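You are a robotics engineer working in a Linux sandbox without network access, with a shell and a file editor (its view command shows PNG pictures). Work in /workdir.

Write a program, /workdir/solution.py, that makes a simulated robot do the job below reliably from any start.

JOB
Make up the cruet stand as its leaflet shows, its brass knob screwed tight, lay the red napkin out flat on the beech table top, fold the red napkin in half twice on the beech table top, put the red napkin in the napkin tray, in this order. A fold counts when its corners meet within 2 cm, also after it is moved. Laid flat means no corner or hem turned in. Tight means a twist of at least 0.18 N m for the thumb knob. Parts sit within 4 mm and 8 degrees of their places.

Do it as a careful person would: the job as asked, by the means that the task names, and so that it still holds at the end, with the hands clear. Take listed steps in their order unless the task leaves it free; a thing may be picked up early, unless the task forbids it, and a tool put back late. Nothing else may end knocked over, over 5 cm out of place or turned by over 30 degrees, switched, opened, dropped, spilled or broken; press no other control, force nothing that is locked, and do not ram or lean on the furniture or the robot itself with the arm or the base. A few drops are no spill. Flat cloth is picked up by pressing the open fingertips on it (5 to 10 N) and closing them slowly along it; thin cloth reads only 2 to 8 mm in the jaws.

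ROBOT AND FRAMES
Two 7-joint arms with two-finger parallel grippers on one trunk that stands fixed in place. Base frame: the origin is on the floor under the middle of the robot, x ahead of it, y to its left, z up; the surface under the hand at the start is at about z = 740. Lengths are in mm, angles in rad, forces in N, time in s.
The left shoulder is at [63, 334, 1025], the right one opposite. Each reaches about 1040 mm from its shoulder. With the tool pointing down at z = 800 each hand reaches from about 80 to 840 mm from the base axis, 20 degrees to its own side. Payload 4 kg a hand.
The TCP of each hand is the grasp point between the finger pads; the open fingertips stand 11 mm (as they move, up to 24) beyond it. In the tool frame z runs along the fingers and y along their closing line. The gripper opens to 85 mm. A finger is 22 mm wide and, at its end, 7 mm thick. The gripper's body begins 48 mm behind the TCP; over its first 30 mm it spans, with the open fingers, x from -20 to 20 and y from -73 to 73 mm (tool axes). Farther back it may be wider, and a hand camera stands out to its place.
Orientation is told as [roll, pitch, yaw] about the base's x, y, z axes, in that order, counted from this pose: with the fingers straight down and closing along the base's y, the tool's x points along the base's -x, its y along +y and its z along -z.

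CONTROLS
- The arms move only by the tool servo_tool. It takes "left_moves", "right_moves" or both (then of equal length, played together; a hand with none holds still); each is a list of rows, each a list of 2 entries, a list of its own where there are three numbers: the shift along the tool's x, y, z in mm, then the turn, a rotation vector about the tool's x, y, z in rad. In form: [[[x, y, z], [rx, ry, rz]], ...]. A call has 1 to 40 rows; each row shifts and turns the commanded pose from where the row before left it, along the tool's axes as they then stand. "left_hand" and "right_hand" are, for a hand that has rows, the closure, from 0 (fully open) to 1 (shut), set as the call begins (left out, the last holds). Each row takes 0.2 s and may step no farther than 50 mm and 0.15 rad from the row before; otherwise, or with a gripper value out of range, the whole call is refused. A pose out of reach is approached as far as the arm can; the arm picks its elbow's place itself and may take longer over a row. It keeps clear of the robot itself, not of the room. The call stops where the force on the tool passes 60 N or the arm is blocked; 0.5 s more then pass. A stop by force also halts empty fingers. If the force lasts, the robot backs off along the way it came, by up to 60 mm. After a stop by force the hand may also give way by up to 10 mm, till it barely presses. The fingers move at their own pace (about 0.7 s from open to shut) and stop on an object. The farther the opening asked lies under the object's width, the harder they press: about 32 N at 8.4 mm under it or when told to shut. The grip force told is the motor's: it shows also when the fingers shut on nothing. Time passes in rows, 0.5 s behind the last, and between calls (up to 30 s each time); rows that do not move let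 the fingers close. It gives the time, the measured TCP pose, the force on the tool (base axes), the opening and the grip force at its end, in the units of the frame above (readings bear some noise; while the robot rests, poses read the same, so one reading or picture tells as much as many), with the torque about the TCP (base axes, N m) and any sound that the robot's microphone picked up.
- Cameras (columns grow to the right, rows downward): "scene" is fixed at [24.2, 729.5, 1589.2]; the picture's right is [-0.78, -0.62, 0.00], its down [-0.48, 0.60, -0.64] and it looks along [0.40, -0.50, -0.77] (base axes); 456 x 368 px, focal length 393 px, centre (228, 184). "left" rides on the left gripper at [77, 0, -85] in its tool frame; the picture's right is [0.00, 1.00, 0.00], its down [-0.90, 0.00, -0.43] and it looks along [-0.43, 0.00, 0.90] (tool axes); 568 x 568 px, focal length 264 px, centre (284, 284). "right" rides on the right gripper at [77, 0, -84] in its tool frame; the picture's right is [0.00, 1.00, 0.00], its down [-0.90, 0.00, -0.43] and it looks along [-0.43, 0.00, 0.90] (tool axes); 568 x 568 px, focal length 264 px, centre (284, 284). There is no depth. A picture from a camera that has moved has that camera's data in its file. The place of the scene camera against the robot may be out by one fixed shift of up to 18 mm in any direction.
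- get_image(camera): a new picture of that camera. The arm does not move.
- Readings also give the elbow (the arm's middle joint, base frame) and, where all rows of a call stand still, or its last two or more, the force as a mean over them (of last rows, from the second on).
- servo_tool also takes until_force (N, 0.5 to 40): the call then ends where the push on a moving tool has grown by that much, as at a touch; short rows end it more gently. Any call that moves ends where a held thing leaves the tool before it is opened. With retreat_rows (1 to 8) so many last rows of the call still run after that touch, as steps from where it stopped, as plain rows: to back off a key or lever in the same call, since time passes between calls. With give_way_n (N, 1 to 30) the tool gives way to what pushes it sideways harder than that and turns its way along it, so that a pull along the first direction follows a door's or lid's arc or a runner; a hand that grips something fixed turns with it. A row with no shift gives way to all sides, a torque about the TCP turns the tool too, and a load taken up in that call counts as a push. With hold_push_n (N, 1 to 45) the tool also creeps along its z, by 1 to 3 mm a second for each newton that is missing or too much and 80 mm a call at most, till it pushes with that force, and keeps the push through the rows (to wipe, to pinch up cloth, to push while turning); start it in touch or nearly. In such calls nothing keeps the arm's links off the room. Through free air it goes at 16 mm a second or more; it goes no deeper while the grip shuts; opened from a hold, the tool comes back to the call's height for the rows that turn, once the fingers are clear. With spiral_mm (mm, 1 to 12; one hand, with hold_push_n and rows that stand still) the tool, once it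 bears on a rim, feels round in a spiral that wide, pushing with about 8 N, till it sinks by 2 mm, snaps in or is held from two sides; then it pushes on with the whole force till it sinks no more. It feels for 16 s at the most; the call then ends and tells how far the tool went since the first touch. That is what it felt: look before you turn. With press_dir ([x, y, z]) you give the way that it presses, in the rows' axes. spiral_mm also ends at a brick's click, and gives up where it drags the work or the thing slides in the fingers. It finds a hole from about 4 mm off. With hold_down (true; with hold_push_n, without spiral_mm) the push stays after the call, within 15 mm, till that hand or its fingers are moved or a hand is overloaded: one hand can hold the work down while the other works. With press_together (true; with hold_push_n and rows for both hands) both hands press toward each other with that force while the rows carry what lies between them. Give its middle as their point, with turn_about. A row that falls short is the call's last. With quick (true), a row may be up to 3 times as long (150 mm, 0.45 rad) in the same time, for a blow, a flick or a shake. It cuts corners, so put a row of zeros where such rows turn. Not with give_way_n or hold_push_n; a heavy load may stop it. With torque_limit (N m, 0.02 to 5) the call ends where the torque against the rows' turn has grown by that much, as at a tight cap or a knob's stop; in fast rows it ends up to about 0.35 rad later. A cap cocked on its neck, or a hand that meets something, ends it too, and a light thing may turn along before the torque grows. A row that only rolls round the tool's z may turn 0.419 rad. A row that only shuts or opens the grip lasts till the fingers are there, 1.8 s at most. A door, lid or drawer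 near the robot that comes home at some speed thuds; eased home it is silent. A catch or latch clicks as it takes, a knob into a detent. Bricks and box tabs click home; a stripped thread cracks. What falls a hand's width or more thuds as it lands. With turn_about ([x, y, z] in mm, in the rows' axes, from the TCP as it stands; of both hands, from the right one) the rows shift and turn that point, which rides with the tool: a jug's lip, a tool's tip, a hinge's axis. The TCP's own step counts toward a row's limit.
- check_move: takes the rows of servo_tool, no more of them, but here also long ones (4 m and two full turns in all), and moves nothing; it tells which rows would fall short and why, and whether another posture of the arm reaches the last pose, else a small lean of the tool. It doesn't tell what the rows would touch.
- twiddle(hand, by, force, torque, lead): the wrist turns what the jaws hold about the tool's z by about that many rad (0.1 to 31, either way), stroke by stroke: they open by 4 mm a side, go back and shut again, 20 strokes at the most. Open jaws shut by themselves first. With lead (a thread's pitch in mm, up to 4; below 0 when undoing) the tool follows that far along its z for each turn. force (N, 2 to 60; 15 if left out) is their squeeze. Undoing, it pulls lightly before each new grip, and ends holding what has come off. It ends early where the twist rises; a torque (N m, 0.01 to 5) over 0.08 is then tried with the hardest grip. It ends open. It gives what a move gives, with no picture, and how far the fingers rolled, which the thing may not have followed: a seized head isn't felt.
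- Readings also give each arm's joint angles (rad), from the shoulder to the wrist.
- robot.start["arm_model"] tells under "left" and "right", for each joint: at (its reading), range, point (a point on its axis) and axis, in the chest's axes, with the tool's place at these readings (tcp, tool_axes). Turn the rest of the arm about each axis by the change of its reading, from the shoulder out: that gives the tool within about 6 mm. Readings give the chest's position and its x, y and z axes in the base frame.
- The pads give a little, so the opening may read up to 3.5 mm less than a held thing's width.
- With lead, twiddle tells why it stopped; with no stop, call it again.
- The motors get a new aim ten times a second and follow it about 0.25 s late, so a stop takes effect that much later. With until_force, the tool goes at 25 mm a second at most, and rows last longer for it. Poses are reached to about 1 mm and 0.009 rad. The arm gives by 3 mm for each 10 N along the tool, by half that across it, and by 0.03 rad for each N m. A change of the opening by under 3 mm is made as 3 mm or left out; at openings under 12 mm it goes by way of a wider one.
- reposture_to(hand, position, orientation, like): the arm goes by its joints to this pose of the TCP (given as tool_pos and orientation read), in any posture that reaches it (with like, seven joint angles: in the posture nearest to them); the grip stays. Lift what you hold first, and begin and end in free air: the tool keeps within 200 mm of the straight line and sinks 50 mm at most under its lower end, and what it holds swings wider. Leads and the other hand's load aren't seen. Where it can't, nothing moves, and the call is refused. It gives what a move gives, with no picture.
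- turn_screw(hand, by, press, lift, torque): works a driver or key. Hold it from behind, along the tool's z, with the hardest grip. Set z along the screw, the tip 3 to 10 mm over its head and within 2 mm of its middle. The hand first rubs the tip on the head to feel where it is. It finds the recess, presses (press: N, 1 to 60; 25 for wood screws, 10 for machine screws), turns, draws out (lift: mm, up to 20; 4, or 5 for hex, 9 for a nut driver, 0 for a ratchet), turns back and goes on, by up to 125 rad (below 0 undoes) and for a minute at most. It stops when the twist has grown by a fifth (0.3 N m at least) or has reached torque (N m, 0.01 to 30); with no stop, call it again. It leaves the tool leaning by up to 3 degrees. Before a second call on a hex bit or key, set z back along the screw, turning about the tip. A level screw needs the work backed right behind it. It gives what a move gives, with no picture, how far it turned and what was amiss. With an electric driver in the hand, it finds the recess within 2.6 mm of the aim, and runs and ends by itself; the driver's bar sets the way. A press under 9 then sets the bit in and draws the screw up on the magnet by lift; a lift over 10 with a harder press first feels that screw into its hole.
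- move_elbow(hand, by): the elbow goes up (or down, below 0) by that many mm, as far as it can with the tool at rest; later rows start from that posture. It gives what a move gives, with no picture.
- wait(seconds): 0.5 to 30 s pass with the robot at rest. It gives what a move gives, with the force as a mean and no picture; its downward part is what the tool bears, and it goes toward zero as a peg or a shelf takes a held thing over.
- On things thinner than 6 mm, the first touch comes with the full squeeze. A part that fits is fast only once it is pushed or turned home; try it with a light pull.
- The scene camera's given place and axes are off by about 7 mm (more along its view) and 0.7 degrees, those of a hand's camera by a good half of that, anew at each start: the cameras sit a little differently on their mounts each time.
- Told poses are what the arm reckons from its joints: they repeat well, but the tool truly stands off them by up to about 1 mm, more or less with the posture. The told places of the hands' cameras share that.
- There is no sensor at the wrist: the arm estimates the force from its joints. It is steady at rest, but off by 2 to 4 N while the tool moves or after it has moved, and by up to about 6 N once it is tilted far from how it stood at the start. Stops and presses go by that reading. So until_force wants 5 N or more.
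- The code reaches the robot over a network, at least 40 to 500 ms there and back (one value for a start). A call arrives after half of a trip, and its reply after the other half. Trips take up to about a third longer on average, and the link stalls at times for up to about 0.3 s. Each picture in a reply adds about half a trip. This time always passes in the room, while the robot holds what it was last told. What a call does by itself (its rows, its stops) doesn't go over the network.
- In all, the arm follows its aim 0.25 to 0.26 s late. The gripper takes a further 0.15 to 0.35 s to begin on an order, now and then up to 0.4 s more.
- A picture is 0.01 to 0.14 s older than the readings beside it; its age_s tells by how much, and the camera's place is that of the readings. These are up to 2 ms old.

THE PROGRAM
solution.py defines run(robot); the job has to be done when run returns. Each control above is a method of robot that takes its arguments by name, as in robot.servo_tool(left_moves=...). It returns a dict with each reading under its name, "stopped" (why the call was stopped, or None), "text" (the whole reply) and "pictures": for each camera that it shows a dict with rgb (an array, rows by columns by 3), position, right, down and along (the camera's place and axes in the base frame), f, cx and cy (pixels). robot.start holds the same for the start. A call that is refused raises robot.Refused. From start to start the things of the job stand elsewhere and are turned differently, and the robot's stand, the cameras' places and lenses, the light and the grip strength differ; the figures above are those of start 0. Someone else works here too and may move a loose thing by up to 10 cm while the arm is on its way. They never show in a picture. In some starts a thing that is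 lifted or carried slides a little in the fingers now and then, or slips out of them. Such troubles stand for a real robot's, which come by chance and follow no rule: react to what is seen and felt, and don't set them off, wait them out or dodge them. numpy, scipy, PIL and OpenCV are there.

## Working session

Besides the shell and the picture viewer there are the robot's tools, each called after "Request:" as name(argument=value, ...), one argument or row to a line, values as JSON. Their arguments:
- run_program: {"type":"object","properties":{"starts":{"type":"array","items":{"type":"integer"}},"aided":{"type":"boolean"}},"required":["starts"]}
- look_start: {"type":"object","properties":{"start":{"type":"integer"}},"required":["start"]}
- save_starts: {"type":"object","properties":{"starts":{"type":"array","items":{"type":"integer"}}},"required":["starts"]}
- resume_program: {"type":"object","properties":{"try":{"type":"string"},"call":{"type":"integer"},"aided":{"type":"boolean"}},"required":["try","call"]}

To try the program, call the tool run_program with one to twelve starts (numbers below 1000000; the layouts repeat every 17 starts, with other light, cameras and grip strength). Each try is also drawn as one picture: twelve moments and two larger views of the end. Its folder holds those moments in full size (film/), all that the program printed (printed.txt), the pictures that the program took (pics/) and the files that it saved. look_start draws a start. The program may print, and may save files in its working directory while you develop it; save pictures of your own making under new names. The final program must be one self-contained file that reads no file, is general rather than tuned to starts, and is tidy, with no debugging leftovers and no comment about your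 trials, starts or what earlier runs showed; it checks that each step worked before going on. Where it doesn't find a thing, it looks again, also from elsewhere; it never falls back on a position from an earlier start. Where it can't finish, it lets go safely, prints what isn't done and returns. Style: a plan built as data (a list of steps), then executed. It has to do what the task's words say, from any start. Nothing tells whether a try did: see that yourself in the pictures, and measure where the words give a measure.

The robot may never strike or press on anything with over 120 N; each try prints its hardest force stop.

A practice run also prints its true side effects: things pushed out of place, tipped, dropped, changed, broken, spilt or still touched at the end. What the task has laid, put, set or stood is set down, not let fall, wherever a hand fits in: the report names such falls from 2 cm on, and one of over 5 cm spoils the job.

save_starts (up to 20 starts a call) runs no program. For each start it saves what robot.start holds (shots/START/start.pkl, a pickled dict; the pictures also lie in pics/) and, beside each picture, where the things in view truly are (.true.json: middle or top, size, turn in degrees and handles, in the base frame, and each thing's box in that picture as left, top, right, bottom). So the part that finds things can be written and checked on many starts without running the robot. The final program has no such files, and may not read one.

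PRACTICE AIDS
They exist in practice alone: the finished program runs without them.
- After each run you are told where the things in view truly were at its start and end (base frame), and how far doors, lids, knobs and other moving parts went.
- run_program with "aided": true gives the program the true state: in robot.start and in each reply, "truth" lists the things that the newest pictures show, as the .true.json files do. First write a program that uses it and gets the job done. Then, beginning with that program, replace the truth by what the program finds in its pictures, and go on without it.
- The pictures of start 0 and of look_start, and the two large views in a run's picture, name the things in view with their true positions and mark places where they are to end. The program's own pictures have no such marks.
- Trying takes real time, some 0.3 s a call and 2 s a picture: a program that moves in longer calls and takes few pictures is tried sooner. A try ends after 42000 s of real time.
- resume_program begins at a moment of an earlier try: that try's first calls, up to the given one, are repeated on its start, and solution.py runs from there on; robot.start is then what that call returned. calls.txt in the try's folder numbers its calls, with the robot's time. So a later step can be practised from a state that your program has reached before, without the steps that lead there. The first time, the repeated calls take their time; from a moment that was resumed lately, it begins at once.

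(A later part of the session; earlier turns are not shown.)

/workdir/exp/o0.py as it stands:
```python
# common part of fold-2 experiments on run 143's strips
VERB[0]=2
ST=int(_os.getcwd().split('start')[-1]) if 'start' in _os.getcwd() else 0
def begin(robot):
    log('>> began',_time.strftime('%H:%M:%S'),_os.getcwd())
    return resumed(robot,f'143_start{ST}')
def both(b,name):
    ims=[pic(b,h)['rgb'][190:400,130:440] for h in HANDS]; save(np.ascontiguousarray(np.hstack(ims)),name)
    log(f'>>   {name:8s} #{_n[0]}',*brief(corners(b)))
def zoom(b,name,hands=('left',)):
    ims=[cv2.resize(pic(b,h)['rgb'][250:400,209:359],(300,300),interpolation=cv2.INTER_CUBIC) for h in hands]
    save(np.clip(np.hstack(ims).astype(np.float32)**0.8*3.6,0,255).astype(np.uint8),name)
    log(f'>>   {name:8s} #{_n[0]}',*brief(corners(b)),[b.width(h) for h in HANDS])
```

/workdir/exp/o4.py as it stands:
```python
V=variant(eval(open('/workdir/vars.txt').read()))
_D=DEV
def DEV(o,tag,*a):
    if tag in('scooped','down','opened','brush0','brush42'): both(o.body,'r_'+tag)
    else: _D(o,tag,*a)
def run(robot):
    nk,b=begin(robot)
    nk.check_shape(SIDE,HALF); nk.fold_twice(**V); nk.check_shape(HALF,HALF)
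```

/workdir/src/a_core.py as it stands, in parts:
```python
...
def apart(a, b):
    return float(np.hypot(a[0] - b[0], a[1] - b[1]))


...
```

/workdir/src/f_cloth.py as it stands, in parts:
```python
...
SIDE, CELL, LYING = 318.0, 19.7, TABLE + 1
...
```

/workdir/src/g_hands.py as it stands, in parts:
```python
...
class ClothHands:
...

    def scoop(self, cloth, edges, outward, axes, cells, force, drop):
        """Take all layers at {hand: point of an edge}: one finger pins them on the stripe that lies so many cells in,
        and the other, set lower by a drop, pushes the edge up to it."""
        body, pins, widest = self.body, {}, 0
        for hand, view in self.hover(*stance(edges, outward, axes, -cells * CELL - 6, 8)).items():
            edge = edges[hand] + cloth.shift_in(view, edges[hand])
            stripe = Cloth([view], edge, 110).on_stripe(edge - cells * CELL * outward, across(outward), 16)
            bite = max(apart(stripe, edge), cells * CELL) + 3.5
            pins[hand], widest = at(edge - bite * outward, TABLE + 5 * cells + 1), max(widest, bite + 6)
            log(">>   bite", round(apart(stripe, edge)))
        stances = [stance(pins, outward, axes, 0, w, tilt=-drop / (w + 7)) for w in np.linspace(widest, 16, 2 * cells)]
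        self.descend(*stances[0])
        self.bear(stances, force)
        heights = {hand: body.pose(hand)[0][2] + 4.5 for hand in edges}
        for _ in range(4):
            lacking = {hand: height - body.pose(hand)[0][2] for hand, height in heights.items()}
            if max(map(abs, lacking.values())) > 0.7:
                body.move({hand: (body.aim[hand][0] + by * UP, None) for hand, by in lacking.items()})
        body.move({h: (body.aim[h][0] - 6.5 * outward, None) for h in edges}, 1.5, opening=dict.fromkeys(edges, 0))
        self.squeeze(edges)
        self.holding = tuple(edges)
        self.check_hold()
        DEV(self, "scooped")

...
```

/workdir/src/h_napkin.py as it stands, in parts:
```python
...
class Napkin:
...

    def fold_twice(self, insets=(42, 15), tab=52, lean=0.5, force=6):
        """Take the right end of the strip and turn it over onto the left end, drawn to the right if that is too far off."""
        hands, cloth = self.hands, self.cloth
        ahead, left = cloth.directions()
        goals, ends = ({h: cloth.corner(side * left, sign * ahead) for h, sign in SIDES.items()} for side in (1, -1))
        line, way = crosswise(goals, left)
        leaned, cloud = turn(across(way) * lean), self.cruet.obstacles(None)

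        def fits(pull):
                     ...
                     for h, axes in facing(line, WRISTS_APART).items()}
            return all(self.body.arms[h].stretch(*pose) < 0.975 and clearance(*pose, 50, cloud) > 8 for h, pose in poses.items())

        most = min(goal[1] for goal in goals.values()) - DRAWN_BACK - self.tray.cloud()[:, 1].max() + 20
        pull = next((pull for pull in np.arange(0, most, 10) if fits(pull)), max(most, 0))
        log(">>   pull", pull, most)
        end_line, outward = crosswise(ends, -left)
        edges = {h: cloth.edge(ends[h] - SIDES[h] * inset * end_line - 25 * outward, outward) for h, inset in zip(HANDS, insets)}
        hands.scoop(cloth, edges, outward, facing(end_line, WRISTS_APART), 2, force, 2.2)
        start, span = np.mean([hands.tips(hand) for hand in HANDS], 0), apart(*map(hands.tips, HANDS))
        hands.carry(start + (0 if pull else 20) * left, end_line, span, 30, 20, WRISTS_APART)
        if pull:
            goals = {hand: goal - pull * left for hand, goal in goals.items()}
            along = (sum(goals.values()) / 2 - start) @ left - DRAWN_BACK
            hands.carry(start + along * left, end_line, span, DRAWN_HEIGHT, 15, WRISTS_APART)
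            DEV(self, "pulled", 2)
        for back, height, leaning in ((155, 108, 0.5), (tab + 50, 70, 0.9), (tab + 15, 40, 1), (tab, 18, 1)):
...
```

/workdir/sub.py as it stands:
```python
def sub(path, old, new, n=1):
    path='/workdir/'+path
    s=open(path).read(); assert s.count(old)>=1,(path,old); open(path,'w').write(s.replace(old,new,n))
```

```bash
cd /workdir; cat src/f_cloth.py src/a_core.py src/d_place.py
```

```text
# ---------------------------------------------------------------- seeing the napkin

SIDE, CELL, LYING = 318.0, 19.7, TABLE + 1
Peak = collections.namedtuple("Peak", "point inward likeness")


def across(way):
    """The level direction to the left of another."""
    return np.cross(UP, unit(at(way, 0)))


def disc(radius):
    return cv2.getStructuringElement(cv2.MORPH_ELLIPSE, (2 * radius + 1,) * 2)


class Cloth:
    """The napkin as some views show it: mapped from straight above, a millimetre to a cell."""

    def __init__(self, views, middle, half=330, level=LYING, least=2500):
        self.views, self.level = views, level
        self.origin = at(middle, level) - [half, half, 0]
        self.plane = self.origin + mesh(np.arange(2 * half), np.arange(2 * half), 0)
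        red = (mean_tint(views, "red", self.plane) > 0).astype(np.uint8)
        labels, count = ndimage.label(cv2.morphologyEx(red, cv2.MORPH_CLOSE, disc(9)))
        sizes = np.bincount(labels.ravel(), minlength=2)[1:]
        if sizes.max() < least:
            raise Failed("the napkin was not found")
        self.mask = ndimage.binary_fill_holes(labels == sizes.argmax() + 1)
        self.area, self.middle = float(self.mask.sum()), self.plane[self.mask].mean(0)
        border = max(cv2.findContours(self.mask.astype(np.uint8), cv2.RETR_EXTERNAL, cv2.CHAIN_APPROX_NONE)[0], key=len)
        self.outline = self.plane[border[:, 0, 1], border[:, 0, 0]]

    def covers(self, points):
        return pick(self.mask.astype(np.float32), (points - self.origin)[..., 1::-1]) > 0.5

    def is_whole(self):
        """Whether the views reach beyond the outline all round."""
        beyond = self.outline + 12 * np.array([unit(way) for way in self.outline - self.middle])
        return np.mean(sum(view.sees(beyond) for view in self.views) < 0.5) < 0.02

    def shift_in(self, view, near):
        """How far off a later, closer view has the cloth around a point."""
        points = at(near, self.level) + mesh(*[np.arange(-70, 71, 2)] * 2, 0).reshape(-1, 3)
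        points = points[np.all([view.sees(points + 7 * way) > 0.9 for way in ring(4)], 0)]
        seen = Cloth([view], near, 110, self.level, 600).covers(points)
        shifts = mesh(*[np.arange(-9, 10)] * 2, 0).reshape(-1, 3)
        misses = [np.mean(seen != self.covers(points - shift)) + 0.0012 * np.linalg.norm(shift) for shift in shifts]
        if min(misses) > 0.5 * seen.mean():
            raise Failed("the napkin is no longer where it was")
        return shifts[np.argmin(misses)]

    def directions(self):
        """The two directions of its edges that are nearest to ahead and to the left."""
        angle = np.radians(cv2.minAreaRect(self.outline[:, :2].astype(np.float32))[2])
        return heading(wrap(4 * angle) / 4), heading(wrap(4 * angle) / 4 + np.pi / 2)

    def is_flat(self):
        corners = [peak for peak in self.peaks() if peak.likeness > 0.55]
        return len(corners) == 4 and self.area > 0.915 * SIDE ** 2

    def paleness(self, points):
        """From 0 on the red ground to 1 on a stripe."""
        seen = sum(view.sees(points) for view in self.views)
        redness = sum(pick(view.colours()[..., 1], view.project(points)) * view.sees(points) for view in self.views)
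        return np.clip((0.65 - redness / np.maximum(seen, 1e-3)) / 0.5, 0, 1) * (seen > 0.9) * self.covers(points)

    def on_stripe(self, point, way, reach=24):
        """The nearest point on a stripe that runs about along `way` near a point."""
        offsets = np.arange(-reach, reach + 0.1, 0.5)
        patch = at(point, self.level) + offsets[:, None, None] * across(way) + np.arange(-9, 10)[:, None] * unit(at(way, 0))
        profile = ndimage.gaussian_filter1d(np.median(self.paleness(patch), 1), 5)
        if np.ptp(profile) < 0.2:
            raise Failed("the napkin's middle stripe cannot be made out")
        return at(point, self.level) + offsets[profile.argmax()] * across(way)

    def edge(self, point, way):
        """Where the cloth ends, going from a point on it along `way`."""
        line = at(point, self.level) + np.outer(np.arange(0, 400, 0.5), unit(at(way, 0)))
        return line[np.argmin(self.covers(line))]

    def tip(self, way):
        """The point of the outline that lies farthest along a direction."""
        return self.outline[np.argmax(self.outline @ way)]

    def corner(self, first, second):
        """Where the two edges meet that face these directions; a curled tip does not count."""
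        tip, normals, levels = self.tip(first + second), [], []
        for facing, other in ((first, second), (second, first)):
            lines = tip - np.arange(14, 62, 2)[:, None, None] * other - np.arange(-25, 25, 0.5)[:, None] * facing
            covered = self.covers(lines)
            rim = lines[np.arange(len(lines)), covered.argmax(1)]
            rim = rim[covered.any(1) & ~covered[:, 0] & (sum(view.sees(rim + 4 * facing) for view in self.views) > 0.9)]
            if len(rim) < 10:
                return tip
            slope, level = np.polyfit(rim @ other, rim @ facing, 1)
            normals.append((facing - slope * other)[:2])
            levels.append(level)
        return at(np.linalg.solve(normals, levels), self.level)

    def peaks(self):
        """The jutting points of the outline, each with its likeness to a flat corner of the napkin."""
        line = ndimage.gaussian_filter1d(self.outline, 2, axis=0, mode="wrap")
        before, after = np.roll(line, 30, 0) - line, np.roll(line, -30, 0) - line
        sharpness = (before * after).sum(1) / np.linalg.norm(before, axis=1) / np.linalg.norm(after, axis=1)
        sharpness[~self.covers(line + (before + after) / 3)] = -1
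        peaks = []
        for index in np.flatnonzero((sharpness == ndimage.maximum_filter1d(sharpness, 50, mode="wrap")) & (sharpness > -0.8)):
            ways = [unit(line[(index + 56 * sign) % len(line)] - line[(index + 12 * sign) % len(line)]) for sign in (1, -1)]
            steps = np.arange(6, 74, 2.0)
            patch = line[index] + steps[:, None, None] * ways[0] + steps[:, None] * ways[1]
            pale, likeness = self.paleness(patch), 0.0
            for first, second in itertools.product(np.arange(30, 46, 2), repeat=2):
                stripes = np.add.outer(np.abs(steps - first) < 3, np.abs(steps - second) < 3)
                likeness = max(likeness, np.corrcoef(stripes.ravel(), pale.ravel() + 1e-6 * stripes.ravel())[0, 1])
            likeness *= self.covers(patch).mean() ** 2 * np.clip(2.5 - 3 * abs(ways[0] @ ways[1]), 0, 1)
            peaks.append(Peak(line[index], unit(before[index] + after[index]), likeness))
        return peaks
"""Cruet stand and napkin: assemble the stand, then spread, fold and stow the napkin."""
import collections
import functools
import itertools

import cv2
import numpy as np
from scipy import ndimage, optimize, spatial
from scipy.spatial.transform import Rotation

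HANDS = ("left", "right")
UP = np.array([0.0, 0.0, 1.0])
TOOL_DOWN = np.diag([-1.0, 1.0, -1.0])
STILL = [[0.0, 0.0, 0.0], [0.0, 0.0, 0.0]]
FULL_OPENING = 85.0


class Failed(Exception):
    """A step did not work out; the plan may try it again."""


class OutOfReach(Failed):
    """An arm fell short of a pose."""


# ---------------------------------------------------------------- geometry

def unit(v):
    v = np.asarray(v, float)
    return v / max(np.linalg.norm(v), 1e-9)


def turn(rotvec):
    return Rotation.from_rotvec(rotvec).as_matrix()


def rotvec_of(matrix):
    return Rotation.from_matrix(matrix).as_rotvec()


def wrap(angle):
    return (angle + np.pi) % (2 * np.pi) - np.pi


def heading(angle):
    return np.array([np.cos(angle), np.sin(angle), 0.0])


def bearing(v):
    return float(np.arctan2(v[1], v[0]))


def at(xy, z):
    return np.array([xy[0], xy[1], z], float)


def apart(a, b):
    return float(np.hypot(a[0] - b[0], a[1] - b[1]))


def down(yaw=0.0, lean=0.0, toward=None):
    """Tool axes: fingers down, camera trailing behind heading `yaw`, tips leaning `toward` a heading."""
    toward = yaw if toward is None else toward
    return turn(np.cross(heading(toward), UP) * lean) @ turn(UP * yaw) @ TOOL_DOWN


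def tip_reach(opening):
    """How far the fingertips stand beyond the TCP at this opening."""
    return float(np.interp(opening, [0, 20, 36, 50, 65, 85], [24.0, 23.8, 22.5, 20.5, 17.5, 11.0]))


# ---------------------------------------------------------------- arm model

class Arm:
    """Kinematics of one arm, to foresee what it reaches and how its wrist winds up."""

    def __init__(self, model, chest):
        self.zero = np.array(model["at"])
        self.limit = np.array(model["range"])
        self.points = np.array(model["point"]) + chest
        self.axes = np.array([unit(a) for a in model["axis"]])
        self.tcp = np.array(model["tcp"]) + chest
        self.tool = Rotation.from_matrix(np.array(model["tool_axes"]).T).as_matrix()
        self.shoulder = self.points[1]

    def forward(self, q):
        spins = turn(self.axes * (q - self.zero)[:, None])
        rot, shift, points, axes = np.eye(3), np.zeros(3), [], []
        for spin, point, axis in zip(spins, self.points, self.axes):
            points.append(rot @ point + shift)
            axes.append(rot @ axis)
            shift = shift + rot @ (point - spin @ point)
            rot = rot @ spin
        return rot @ self.tcp + shift, rot @ self.tool, np.array(points), np.array(axes)

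    def follow(self, q, poses):
        """Joint angles after tracking these poses with an endless last joint, and the worst miss in mm."""
        q, worst = np.array(q, float), 0.0
        low, high = self.limit[:6, 0] + 0.05, self.limit[:6, 1] - 0.05
        low[3] = 0.25
        for position, axes in poses:
            for _ in range(8):
                p, r, points, joints = self.forward(q)
                error = np.r_[(position - p) / 300, rotvec_of(axes @ r.T)]
                if np.linalg.norm(error) < 0.004:
                    break
                jac = np.vstack([np.cross(joints, p - points).T / 300, joints.T])
                ease = np.r_[np.clip(np.minimum(q[:6] - low, high - q[:6]) / 0.3, 0.15, 1), 1]
                step = ease * (jac.T @ np.linalg.solve(jac * ease @ jac.T + 2e-3 * np.eye(6), error))
                q += step / max(1.0, np.abs(step).max() / 0.4)
                q[:6] = np.clip(q[:6], low, high)
            worst = max(worst, 300 * np.linalg.norm(error))
        return q, worst

    def stretch(self, position, axes):
        """Share of the arm's length that it takes to put the wrist behind this pose."""
        hand = np.linalg.norm(self.tcp - self.points[5])
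        length = np.linalg.norm(self.points[3] - self.points[1]) + np.linalg.norm(self.points[5] - self.points[3])
        return np.linalg.norm(position - hand * axes[:, 2] - self.shoulder) / length


# ---------------------------------------------------------------- motion

def glide(start, end, count, spin=0):
    """Poses on the straight way from one pose to another, with `spin` more full turns of the wrist."""
    swing = rotvec_of(start[1].T @ end[1])
    return [(start[0] + (end[0] - start[0]) * t, start[1] @ turn(swing * t) @ turn(UP * 2 * np.pi * spin * t))
            for t in np.arange(1, count + 1) / count]


def rows_along(start, path):
    """The servo rows that lead from a pose through these others."""
    return [[(r.T @ (position - p)).tolist(), rotvec_of(r.T @ axes).tolist()]
            for (p, r), (position, axes) in zip([start, *path], path)]


def rows_needed(start, end, step, spin=0, swing=0.14):
    twist = rotvec_of(start[1].T @ end[1])
    angle = np.hypot(np.linalg.norm(twist[:2]), twist[2] + 2 * np.pi * spin)
    if spin:
        angle += np.linalg.norm(twist[:2])
    return int(max(1, np.ceil(np.linalg.norm(end[0] - start[0]) / step), np.ceil(angle / swing)))


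class Body:
    """The robot's two hands: readings, the poses last commanded, and moves in the base frame."""

    def __init__(self, robot):
        self.robot = robot
        self.now = dict(robot.start)
        chest = np.array(self.now["chest position"], float)
        self.arms = {h: Arm(robot.start["arm_model"][h], chest) for h in HANDS}
        self.aim = {h: self.pose(h) for h in HANDS}
        self.first_joints = {h: self.joints(h) for h in HANDS}
        self.heeds_losses = True

    def pose(self, hand):
        axes = Rotation.from_euler("xyz", self.now[hand + "_orientation"]).as_matrix() @ TOOL_DOWN
        return np.array(self.now[hand + "_tool_pos"], float), axes

    def width(self, hand):
        return self.now[hand + "_grip_width"]

    def force(self, hand):
        return np.array(self.now[hand + "_wrist_force"], float)

    def joints(self, hand):
        return np.array(self.now[hand + "_joint angles"], float)

    def call(self, control, **arguments):
        try:
            reply = getattr(self.robot, control)(**arguments)
        except self.robot.Refused as refusal:
            raise Failed(f"{control} was refused: {refusal}") from refusal
        self.now.update(reply)
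        return reply

    def play(self, paths, opening=None, **options):
        """Lead the hands through these poses, one a row. Tells whether an awaited touch ended the move."""
        for hand, width in (opening or {}).items():
            options[hand + "_hand"] = float(np.clip(1 - width / FULL_OPENING, 0, 1))
        total = len(next(iter(paths.values())))
        for first in range(0, total, 40):
            moves = {}
            for hand, path in paths.items():
                moves[hand + "_moves"] = rows_along(self.aim[hand], path[first:first + 40])
                self.aim[hand] = path[first:first + 40][-1]
            reply = self.call("servo_tool", **moves, **options)
            stopped = reply["stopped"]
            for hand in paths:
                (p, r), (aim_p, aim_r) = self.pose(hand), self.aim[hand]
                miss = max(np.linalg.norm(p - aim_p), 100 * np.linalg.norm(rotvec_of(r.T @ aim_r)))
                if stopped or miss > 2.5:
                    self.aim[hand] = (p, r)
                if miss > 10 and not stopped and any(hand in key and "out of reach" in key for key in reply):
                    raise OutOfReach(f"the {hand} hand cannot reach {np.round(aim_p)}")
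            if stopped and ("spiral_mm" in options or "until_force" in options and "changed by" in stopped):
                return True
            if stopped and (self.heeds_losses or "left the tool" not in stopped):
                raise Failed(stopped)
        return False

    def reaches(self, hand, poses):
        """Ask the robot whether the hand gets through these poses from where it is."""
        reply = self.robot.check_move(**{hand + "_moves": rows_along(self.aim[hand], poses)})
        return "fall short" not in reply["text"]

    def untangle(self, hand, position, axes):
        """Bring an arm with a joint at its end into a pose by its joints, in a posture like its first."""
< truncated lines 329-434 >
... the way."""
        for _ in range(3):
            before = self.body.pose(hand)[0]
            if not self.body.go(hand, position, axes, step=20, until_force=force):
                return
            if np.linalg.norm(self.body.pose(hand)[0] - before) < 6:
                break
        raise Failed(f"something is in the way of the {hand} hand")

    def withdraw(self, hand):
        """Raise an empty hand clear of the table, whatever posture it was left in."""
        position, axes = self.body.aim[hand]
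        self.travel(hand, position, axes, CLEAR + 60, opening=self.body.width(hand))
        self.travel(hand, position, EASY[hand], CLEAR + 60, opening=FULL_OPENING)

    def park(self, hand):
        self.travel(hand, PARKED[hand], EASY[hand], opening=FULL_OPENING)
```

```bash
cd /workdir; python3 - <<'E'
exec(open('/workdir/sub.py').read())
sub('src/g_hands.py','def scoop(self, cloth, edges, outward, axes, cells, force, drop):','def scoop(self, cloth, edges, outward, axes, cells, force, drop, extra=4):')
sub('src/g_hands.py','max(apart(stripe, edge), cells * CELL) + 3.5','max(apart(stripe, edge), cells * CELL + extra) + 3.5')
sub('src/h_napkin.py','lean=0.5, force=6):','lean=0.2, force=6, drop=2.2, extra=4):')
sub('src/h_napkin.py','2, force, 2.2)','2, force, drop, extra)')
E
cat exp/var.py gl.sh rs.sh; echo "[dict(),dict(force=9),dict(extra=7,force=8)]" > vars.txt; echo 0 > var.txt; ./mk.sh exp/dv2.py exp/var.py exp/o0.py exp/o4.py; nproc; free -g
```

```text
def variant(VARS):
    i=int(open('/workdir/var.txt').read()); open('/workdir/var.txt','w').write(str(i+1)); log('>> VARIANT',VARS[i%len(VARS)]); return VARS[i%len(VARS)]
#!/bin/bash
# gl.sh RUNPREFIX [pattern]: the marked lines of the logs
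for d in /workdir/runs/$1*; do echo "## $(basename $d)"; grep -h "${2:-^>>\|^!!}" $d/log.txt | sed 's/, /,/g' | cut -c1-${3:-190}; done
#!/bin/bash
# rs.sh RUN... : one row of release pictures per run
cd /workdir; python3 - "$@" <<'P'
import cv2,glob,sys,numpy as np
rows=[]
for r in sys.argv[1:]:
    fs=[f for f in sorted(glob.glob(f'runs/{r}*/s??_*.png')) if '_r_' in f or 'packet' in f or 'stowed' in f]
    ims=[]
    for f in fs:
        im=cv2.imread(f)
        if '_r_' in f: im=cv2.resize(np.vstack([im[:,:310],im[::-1,:309:-1]]),(207,280),interpolation=cv2.INTER_AREA)
        else: im=cv2.resize(im,(280,280),interpolation=cv2.INTER_AREA)
        ims.append(im)
    if ims: rows.append(np.hstack(ims))
W=max(r.shape[1] for r in rows)
cv2.imwrite('v/a.png',np.vstack([np.pad(r,((0,0),(0,W-r.shape[1]),(0,0))) for r in rows]))
P
2
               total        used        free      shared  buff/cache   available
Mem:               3           0           3           0           0           3
Swap:              0           0           0
```

Request:
resume_program(
  try="143_start69",
  call=416,
  aided=true,
)

```text
start 69: the program ran to its end; ended at 1010 s after 47 calls; force stops 0; side effects: none; picture: runs/155_start69/film.png
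truly, at the start (base frame, mm): cruet stand middle [659.0, 187.0, 803.0], turned -142.0 degrees; handle post middle [492.0, 449.0, 796.0], turned -94.0 degrees; salt shaker middle [414.0, 209.0, 778.0], turned 176.0 degrees; pepper shaker middle [530.0, 344.0, 778.0], turned -1.0 degrees; sesame oil cruet middle [402.0, 363.0, 784.0], turned -102.0 degrees; rice vinegar cruet middle [408.0, 119.0, 784.0], turned 19.0 degrees; thumb knob middle [589.0, 456.0, 751.0], turned 152.0 degrees; red napkin middle [741.0, -240.0, 770.0], its own corners [[677.0, -126.0, 759.0], [661.0, -313.0, 756.0], [822.0, -345.0, 757.0], [815.0, -165.0, 757.0]], 33% lying open; beech table top top [698.0, 50.0, 740.0], turned -90.0 degrees; napkin tray top [508.0, -270.0, 745.0], turned -90.0 degrees; napkin tray middle [508.0, -270.0, 754.0], turned -90.0 degrees; peg board middle [462.0, 451.0, 755.0], turned -94.0 degrees; linen basket middle [740.0, -241.0, 758.0], turned -89.0 degrees
truly, at the end (base frame, mm): cruet stand middle [661.0, 445.0, 803.0], turned -142.0 degrees; handle post middle [660.0, 445.0, 810.0], turned -98.0 degrees; salt shaker middle [668.0, 500.0, 790.0], turned 71.0 degrees; pepper shaker middle [605.0, 452.0, 790.0], turned -11.0 degrees; sesame oil cruet middle [716.0, 438.0, 796.0], turned 79.0 degrees; rice vinegar cruet middle [654.0, 390.0, 796.0], turned 101.0 degrees; thumb knob middle [661.0, 445.0, 865.0], turned 121.0 degrees; red napkin middle [466.0, 180.0, 746.0], its own corners [[555.0, 256.0, 741.0], [424.0, 145.0, 760.0], [549.0, 247.0, 746.0], [552.0, 249.0, 745.0]], 26% lying open; beech table top top [698.0, 50.0, 740.0], turned -90.0 degrees; napkin tray top [508.0, -270.0, 745.0], turned -90.0 degrees; peg board middle [462.0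, 451.0, 755.0], turned -94.0 degrees; leaflet middle [898.0, 199.0, 873.0], turned -91.0 degrees
```

Request:
resume_program(
  try="143_start69",
  call=416,
  aided=true,
)

```text
start 69: the program ran to its end; ended at 1009 s after 46 calls; force stops 0; side effects: none; picture: runs/156_start69/film.png
truly, at the start (base frame, mm): cruet stand middle [659.0, 187.0, 803.0], turned -142.0 degrees; handle post middle [492.0, 449.0, 796.0], turned -94.0 degrees; salt shaker middle [414.0, 209.0, 778.0], turned 176.0 degrees; pepper shaker middle [530.0, 344.0, 778.0], turned -1.0 degrees; sesame oil cruet middle [402.0, 363.0, 784.0], turned -102.0 degrees; rice vinegar cruet middle [408.0, 119.0, 784.0], turned 19.0 degrees; thumb knob middle [589.0, 456.0, 751.0], turned 152.0 degrees; red napkin middle [741.0, -240.0, 770.0], its own corners [[677.0, -126.0, 759.0], [661.0, -313.0, 756.0], [822.0, -345.0, 757.0], [815.0, -165.0, 757.0]], 33% lying open; beech table top top [698.0, 50.0, 740.0], turned -90.0 degrees; napkin tray top [508.0, -270.0, 745.0], turned -90.0 degrees; napkin tray middle [508.0, -270.0, 754.0], turned -90.0 degrees; peg board middle [462.0, 451.0, 755.0], turned -94.0 degrees; linen basket middle [740.0, -241.0, 758.0], turned -89.0 degrees
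truly, at the end (base frame, mm): cruet stand middle [661.0, 445.0, 803.0], turned -142.0 degrees; handle post middle [660.0, 445.0, 810.0], turned -98.0 degrees; salt shaker middle [668.0, 500.0, 790.0], turned 71.0 degrees; pepper shaker middle [605.0, 452.0, 790.0], turned -11.0 degrees; sesame oil cruet middle [716.0, 438.0, 796.0], turned 79.0 degrees; rice vinegar cruet middle [654.0, 390.0, 796.0], turned 101.0 degrees; thumb knob middle [661.0, 445.0, 865.0], turned 121.0 degrees; red napkin middle [466.0, 167.0, 747.0], its own corners [[557.0, 258.0, 741.0], [404.0, 95.0, 775.0], [542.0, 185.0, 749.0], [555.0, 249.0, 744.0]], 29% lying open; beech table top top [698.0, 50.0, 740.0], turned -90.0 degrees; napkin tray top [508.0, -270.0, 745.0], turned -90.0 degrees; peg board middle [462.0, 451.0, 755.0], turned -94.0 degrees; leaflet middle [898.0, 199.0, 873.0], turned -91.0 degrees
```

```bash
cd /workdir; ./gl.sh 155 '^>>\|^!!' 200; ./gl.sh 156 'bite\|scooped' 200; ./rs.sh 155 156; cat exp/o2.py; grep -v '^>>' runs/155*/log.txt | sed -n 14,30p | cut -c1-260
```

```text
## 155_start69
>> VARIANT {}
>> began 14:02:54 /workdir/runs/155_start69
>> strip call 3 t 950.0 open 0.51 area 0.475 03 [551,255,741] [-2,-7,3] 12 [533,-60,741] [1,-5,1]
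>>   size [334. 159.] 0.95
>>   pull 0.0 203.42632926986929
>>   bite 36
>>   bite 42
>>   r_scooped #20 03 [553,255,741] [-3,-7,3] 12 [524,-28,742] [0,0,6]
>>   r_down   #27 [[554,256,741],[418,132,765],[541,188,762],[551,249,744]]
>>   r_opened #32 [[554,256,741],[421,125,762],[535,170,744],[551,249,744]]
>>   r_brush0 #36 [[554,256,741],[421,124,762],[536,182,747],[552,249,744]]
>>   r_brush42 #40 [[554,256,741],[423,145,762],[542,215,776],[552,249,744]]
>> packet call 47 t 1009.2 open 0.26 area 0.236 [[555,256,741],[424,145,760],[549,247,746],[552,249,745]]
>>   size [161. 164.] 0.94
## 156_start69
>>   bite 35
>>   bite 42
>>   r_scooped #19 03 [555,258,741] [-1,-9,3] 12 [514,-48,741] [13,18,0]
V=variant([dict(bite=47,force=9,drop=2.2),dict(bite=42,force=6,drop=2.2),dict(bite=36,force=6,drop=2.2)])
def scoop(self, cloth, edges, outward, axes, layers, bite, force=7, drop=1.5):
    body, edges = self.body, {h: at(p, TABLE + 7 + 2 * layers) for h, p in edges.items()}
    def pinning(opening):
        return stance(edges, outward, axes, -bite, opening - bite, tilt=-drop / (opening + 7))
    for hand, shift in self.hover(*pinning(bite + 5), cloth).items():
        edges[hand] += shift
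    global DEV
    D=DEV; DEV=lambda o,tag,*a: zoom(body,'z'+tag)
    self.bear([pinning(opening) for opening in np.linspace(bite + 5, bite-25, 4)], force)
    DEV=D
    heights={h:body.pose(h)[0][2]+4.5 for h in edges}
    for _ in range(4):
        if max(abs(z - body.pose(h)[0][2]) for h, z in heights.items()) > 0.7:
            body.move({h: (body.aim[h][0] + UP*(z - body.pose(h)[0][2]), None) for h, z in heights.items()})
    zoom(body,'zlift')
    for opening in (13, 0) if bite>42 else (0,):
        body.move({h: (body.aim[h][0] - (body.width(h)-max(opening,3))/2 * outward, None) for h in edges}, 1.5, opening=dict.fromkeys(edges, opening))
        zoom(body,f'z{opening}')
    self.squeeze(edges); zoom(body,'zsq')
    raise SystemExit
ClothHands.scoop=scoop
def run(robot):
    nk,b=begin(robot)
    nk.check_shape(SIDE,HALF); nk.fold_twice(**V)
#14 971.3 servo L3 [492.3, -30.0, 765.9] [-0.1, -0.07, -3.1] q[1.2, -0.2, 1.1, -0.6] F[2, -4, 7] w15.5 g2.3 R3 [398.6, -31.2, 766.3] [0.1, -0.12, 0.02] q[2.0, 0.8, 0.4, 1.7] F[1, -4, 5] w15.2 g1.2  [5s] 
#15 972.2 servo L1 [491.6, -26.8, 766.2] [-0.11, -0.08, -3.1] q[1.2, -0.2, 1.1, -0.6] F[2, -2, 2] w15.2 g1.0 R1 [398.0, -30.4, 768.2] [0.1, -0.12, 0.02] q[2.0, 0.8, 0.4, 1.7] F[1, -1, 0] w14.8 g0.2  [3s] 
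#16 973.1 servo L1 [491.2, -24.6, 768.1] [-0.11, -0.08, -3.1] q[1.2, -0.2, 1.1, -0.6] F[1, 0, -3] w14.8 g0.1 R1 [397.9, -30.6, 771.8] [0.11, -0.12, 0.02] q[2.0, 0.8, 0.4, 1.7] F[0, -2, -1] w14.8 g0.0  [3s] 
#17 974.0 servo L1 [491.3, -24.7, 770.9] [-0.11, -0.08, -3.1] q[1.2, -0.2, 1.1, -0.6] F[1, 0, -3] w14.8 g0.1 R1 [398.2, -30.3, 770.1] [0.11, -0.12, 0.02] q[2.0, 0.8, 0.4, 1.7] F[0, -2, 0] w14.8 g0.1  [3s] 
#18 975.7 servo L5 [491.4, -18.8, 773.2] [-0.11, -0.08, -3.1] q[1.3, -0.2, 1.1, -0.6] F[-1, 0, 2] w1.9 g41.8 R5 [398.3, -23.5, 771.4] [0.1, -0.12, 0.02] q[2.0, 0.8, 0.4, 1.7] F[1, -1, 2] w2.2 g42.6  [8s] 
#19   pic left [[553.0, 255.0, 741.0], [524.0, -28.0, 742.0], [524.0, -28.0, 748.0], [550.0, 248.0, 744.0]] 0.46
#20   pic right [[553.0, 255.0, 741.0], [524.0, -28.0, 742.0], [524.0, -28.0, 748.0], [550.0, 248.0, 744.0]] 0.46
#21 978.3 servo L2 [491.4, 2.5, 791.2] [-0.01, -0.07, -3.11] q[1.4, -0.3, 1.0, -0.5] F[-1, -1, -1] w1.9 g41.6 R2 [399.6, 0.0, 794.5] [0.0, -0.12, 0.04] q[1.8, 0.7, 0.7, 1.7] F[0, -2, 1] w2.2 g43.4  [11s] 
#22 980.4 servo L7 [504.4, 101.4, 872.0] [0.1, -0.07, 3.1] q[1.6, -0.3, 1.0, -0.2] F[-2, 0, 0] w1.9 g41.5 R7 [411.4, 104.6, 872.9] [-0.1, -0.12, -0.02] q[1.3, 0.6, 1.2, 1.8] F[-1, -1, 1] w2.2 g43.1  [10s] 
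#23 982.1 servo L4 [506.3, 157.0, 833.6] [0.18, -0.07, 3.1] q[1.7, -0.4, 0.9, 0.1] F[-1, 1, 1] w1.9 g41.5 R4 [413.6, 158.7, 834.9] [-0.18, -0.12, -0.01] q[1.0, 0.6, 1.3, 1.8] F[1, -1, 0] w2.2 g42.8  [10s] 
#24 983.4 servo L3 [506.9, 191.9, 802.9] [0.2, -0.07, 3.09] q[1.7, -0.4, 0.8, 0.2] F[-1, 1, -1] w1.9 g41.6 R3 [414.5, 194.9, 804.6] [-0.2, -0.12, -0.01] q[0.8, 0.6, 1.4, 1.8] F[0, -2, 1] w2.2 g42.2  [7s] 
#25 984.5 servo L2 [507.9, 206.7, 782.4] [0.2, -0.07, 3.09] q[1.7, -0.4, 0.7, 0.2] F[0, 0, 3] w1.9 g40.9 R2 [415.2, 209.7, 783.3] [-0.2, -0.12, -0.01] q[0.7, 0.6, 1.4, 1.8] F[2, -1, 2] w2.2 g42.9  [5s] 
#26   pic left [[554.0, 256.0, 741.0], [418.0, 132.0, 765.0], [541.0, 188.0, 762.0], [551.0, 249.0, 744.0]] 0.27
#27   pic right [[554.0, 256.0, 741.0], [418.0, 132.0, 765.0], [541.0, 188.0, 762.0], [551.0, 249.0, 744.0]] 0.27
#28 986.5 servo L1 [507.4, 201.0, 782.8] [0.2, -0.07, 3.09] q[1.7, -0.4, 0.7, 0.2] F[0, 0, -1] w11.8 g0.0 R1 [415.2, 203.9, 785.9] [-0.2, -0.12, -0.01] q[0.8, 0.6, 1.4, 1.8] F[-1, -2, 1] w12.6 g0.0  [13s] 
#29 987.9 servo L1 [507.3, 193.8, 784.1] [0.2, -0.07, 3.09] q[1.7, -0.4, 0.7, 0.2] F[-1, 0, -1] w25.9 g0.0 R1 [415.4, 196.9, 786.1] [-0.2, -0.12, -0.01] q[0.8, 0.6, 1.4, 1.8] F[-1, -3, 1] w26.3 g0.1  [5s] 
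#30 989.0 servo L2 [507.7, 201.9, 784.3] [0.2, -0.07, 3.1] q[1.7, -0.4, 0.8, 0.2] F[0, 0, 0] w25.9 g0.0 R2 [415.1, 205.1, 785.9] [-0.2, -0.12, -0.01] q[0.8, 0.6, 1.4, 1.8] F[0, -2, 1] w26.3 g0.2  [3s] 
```

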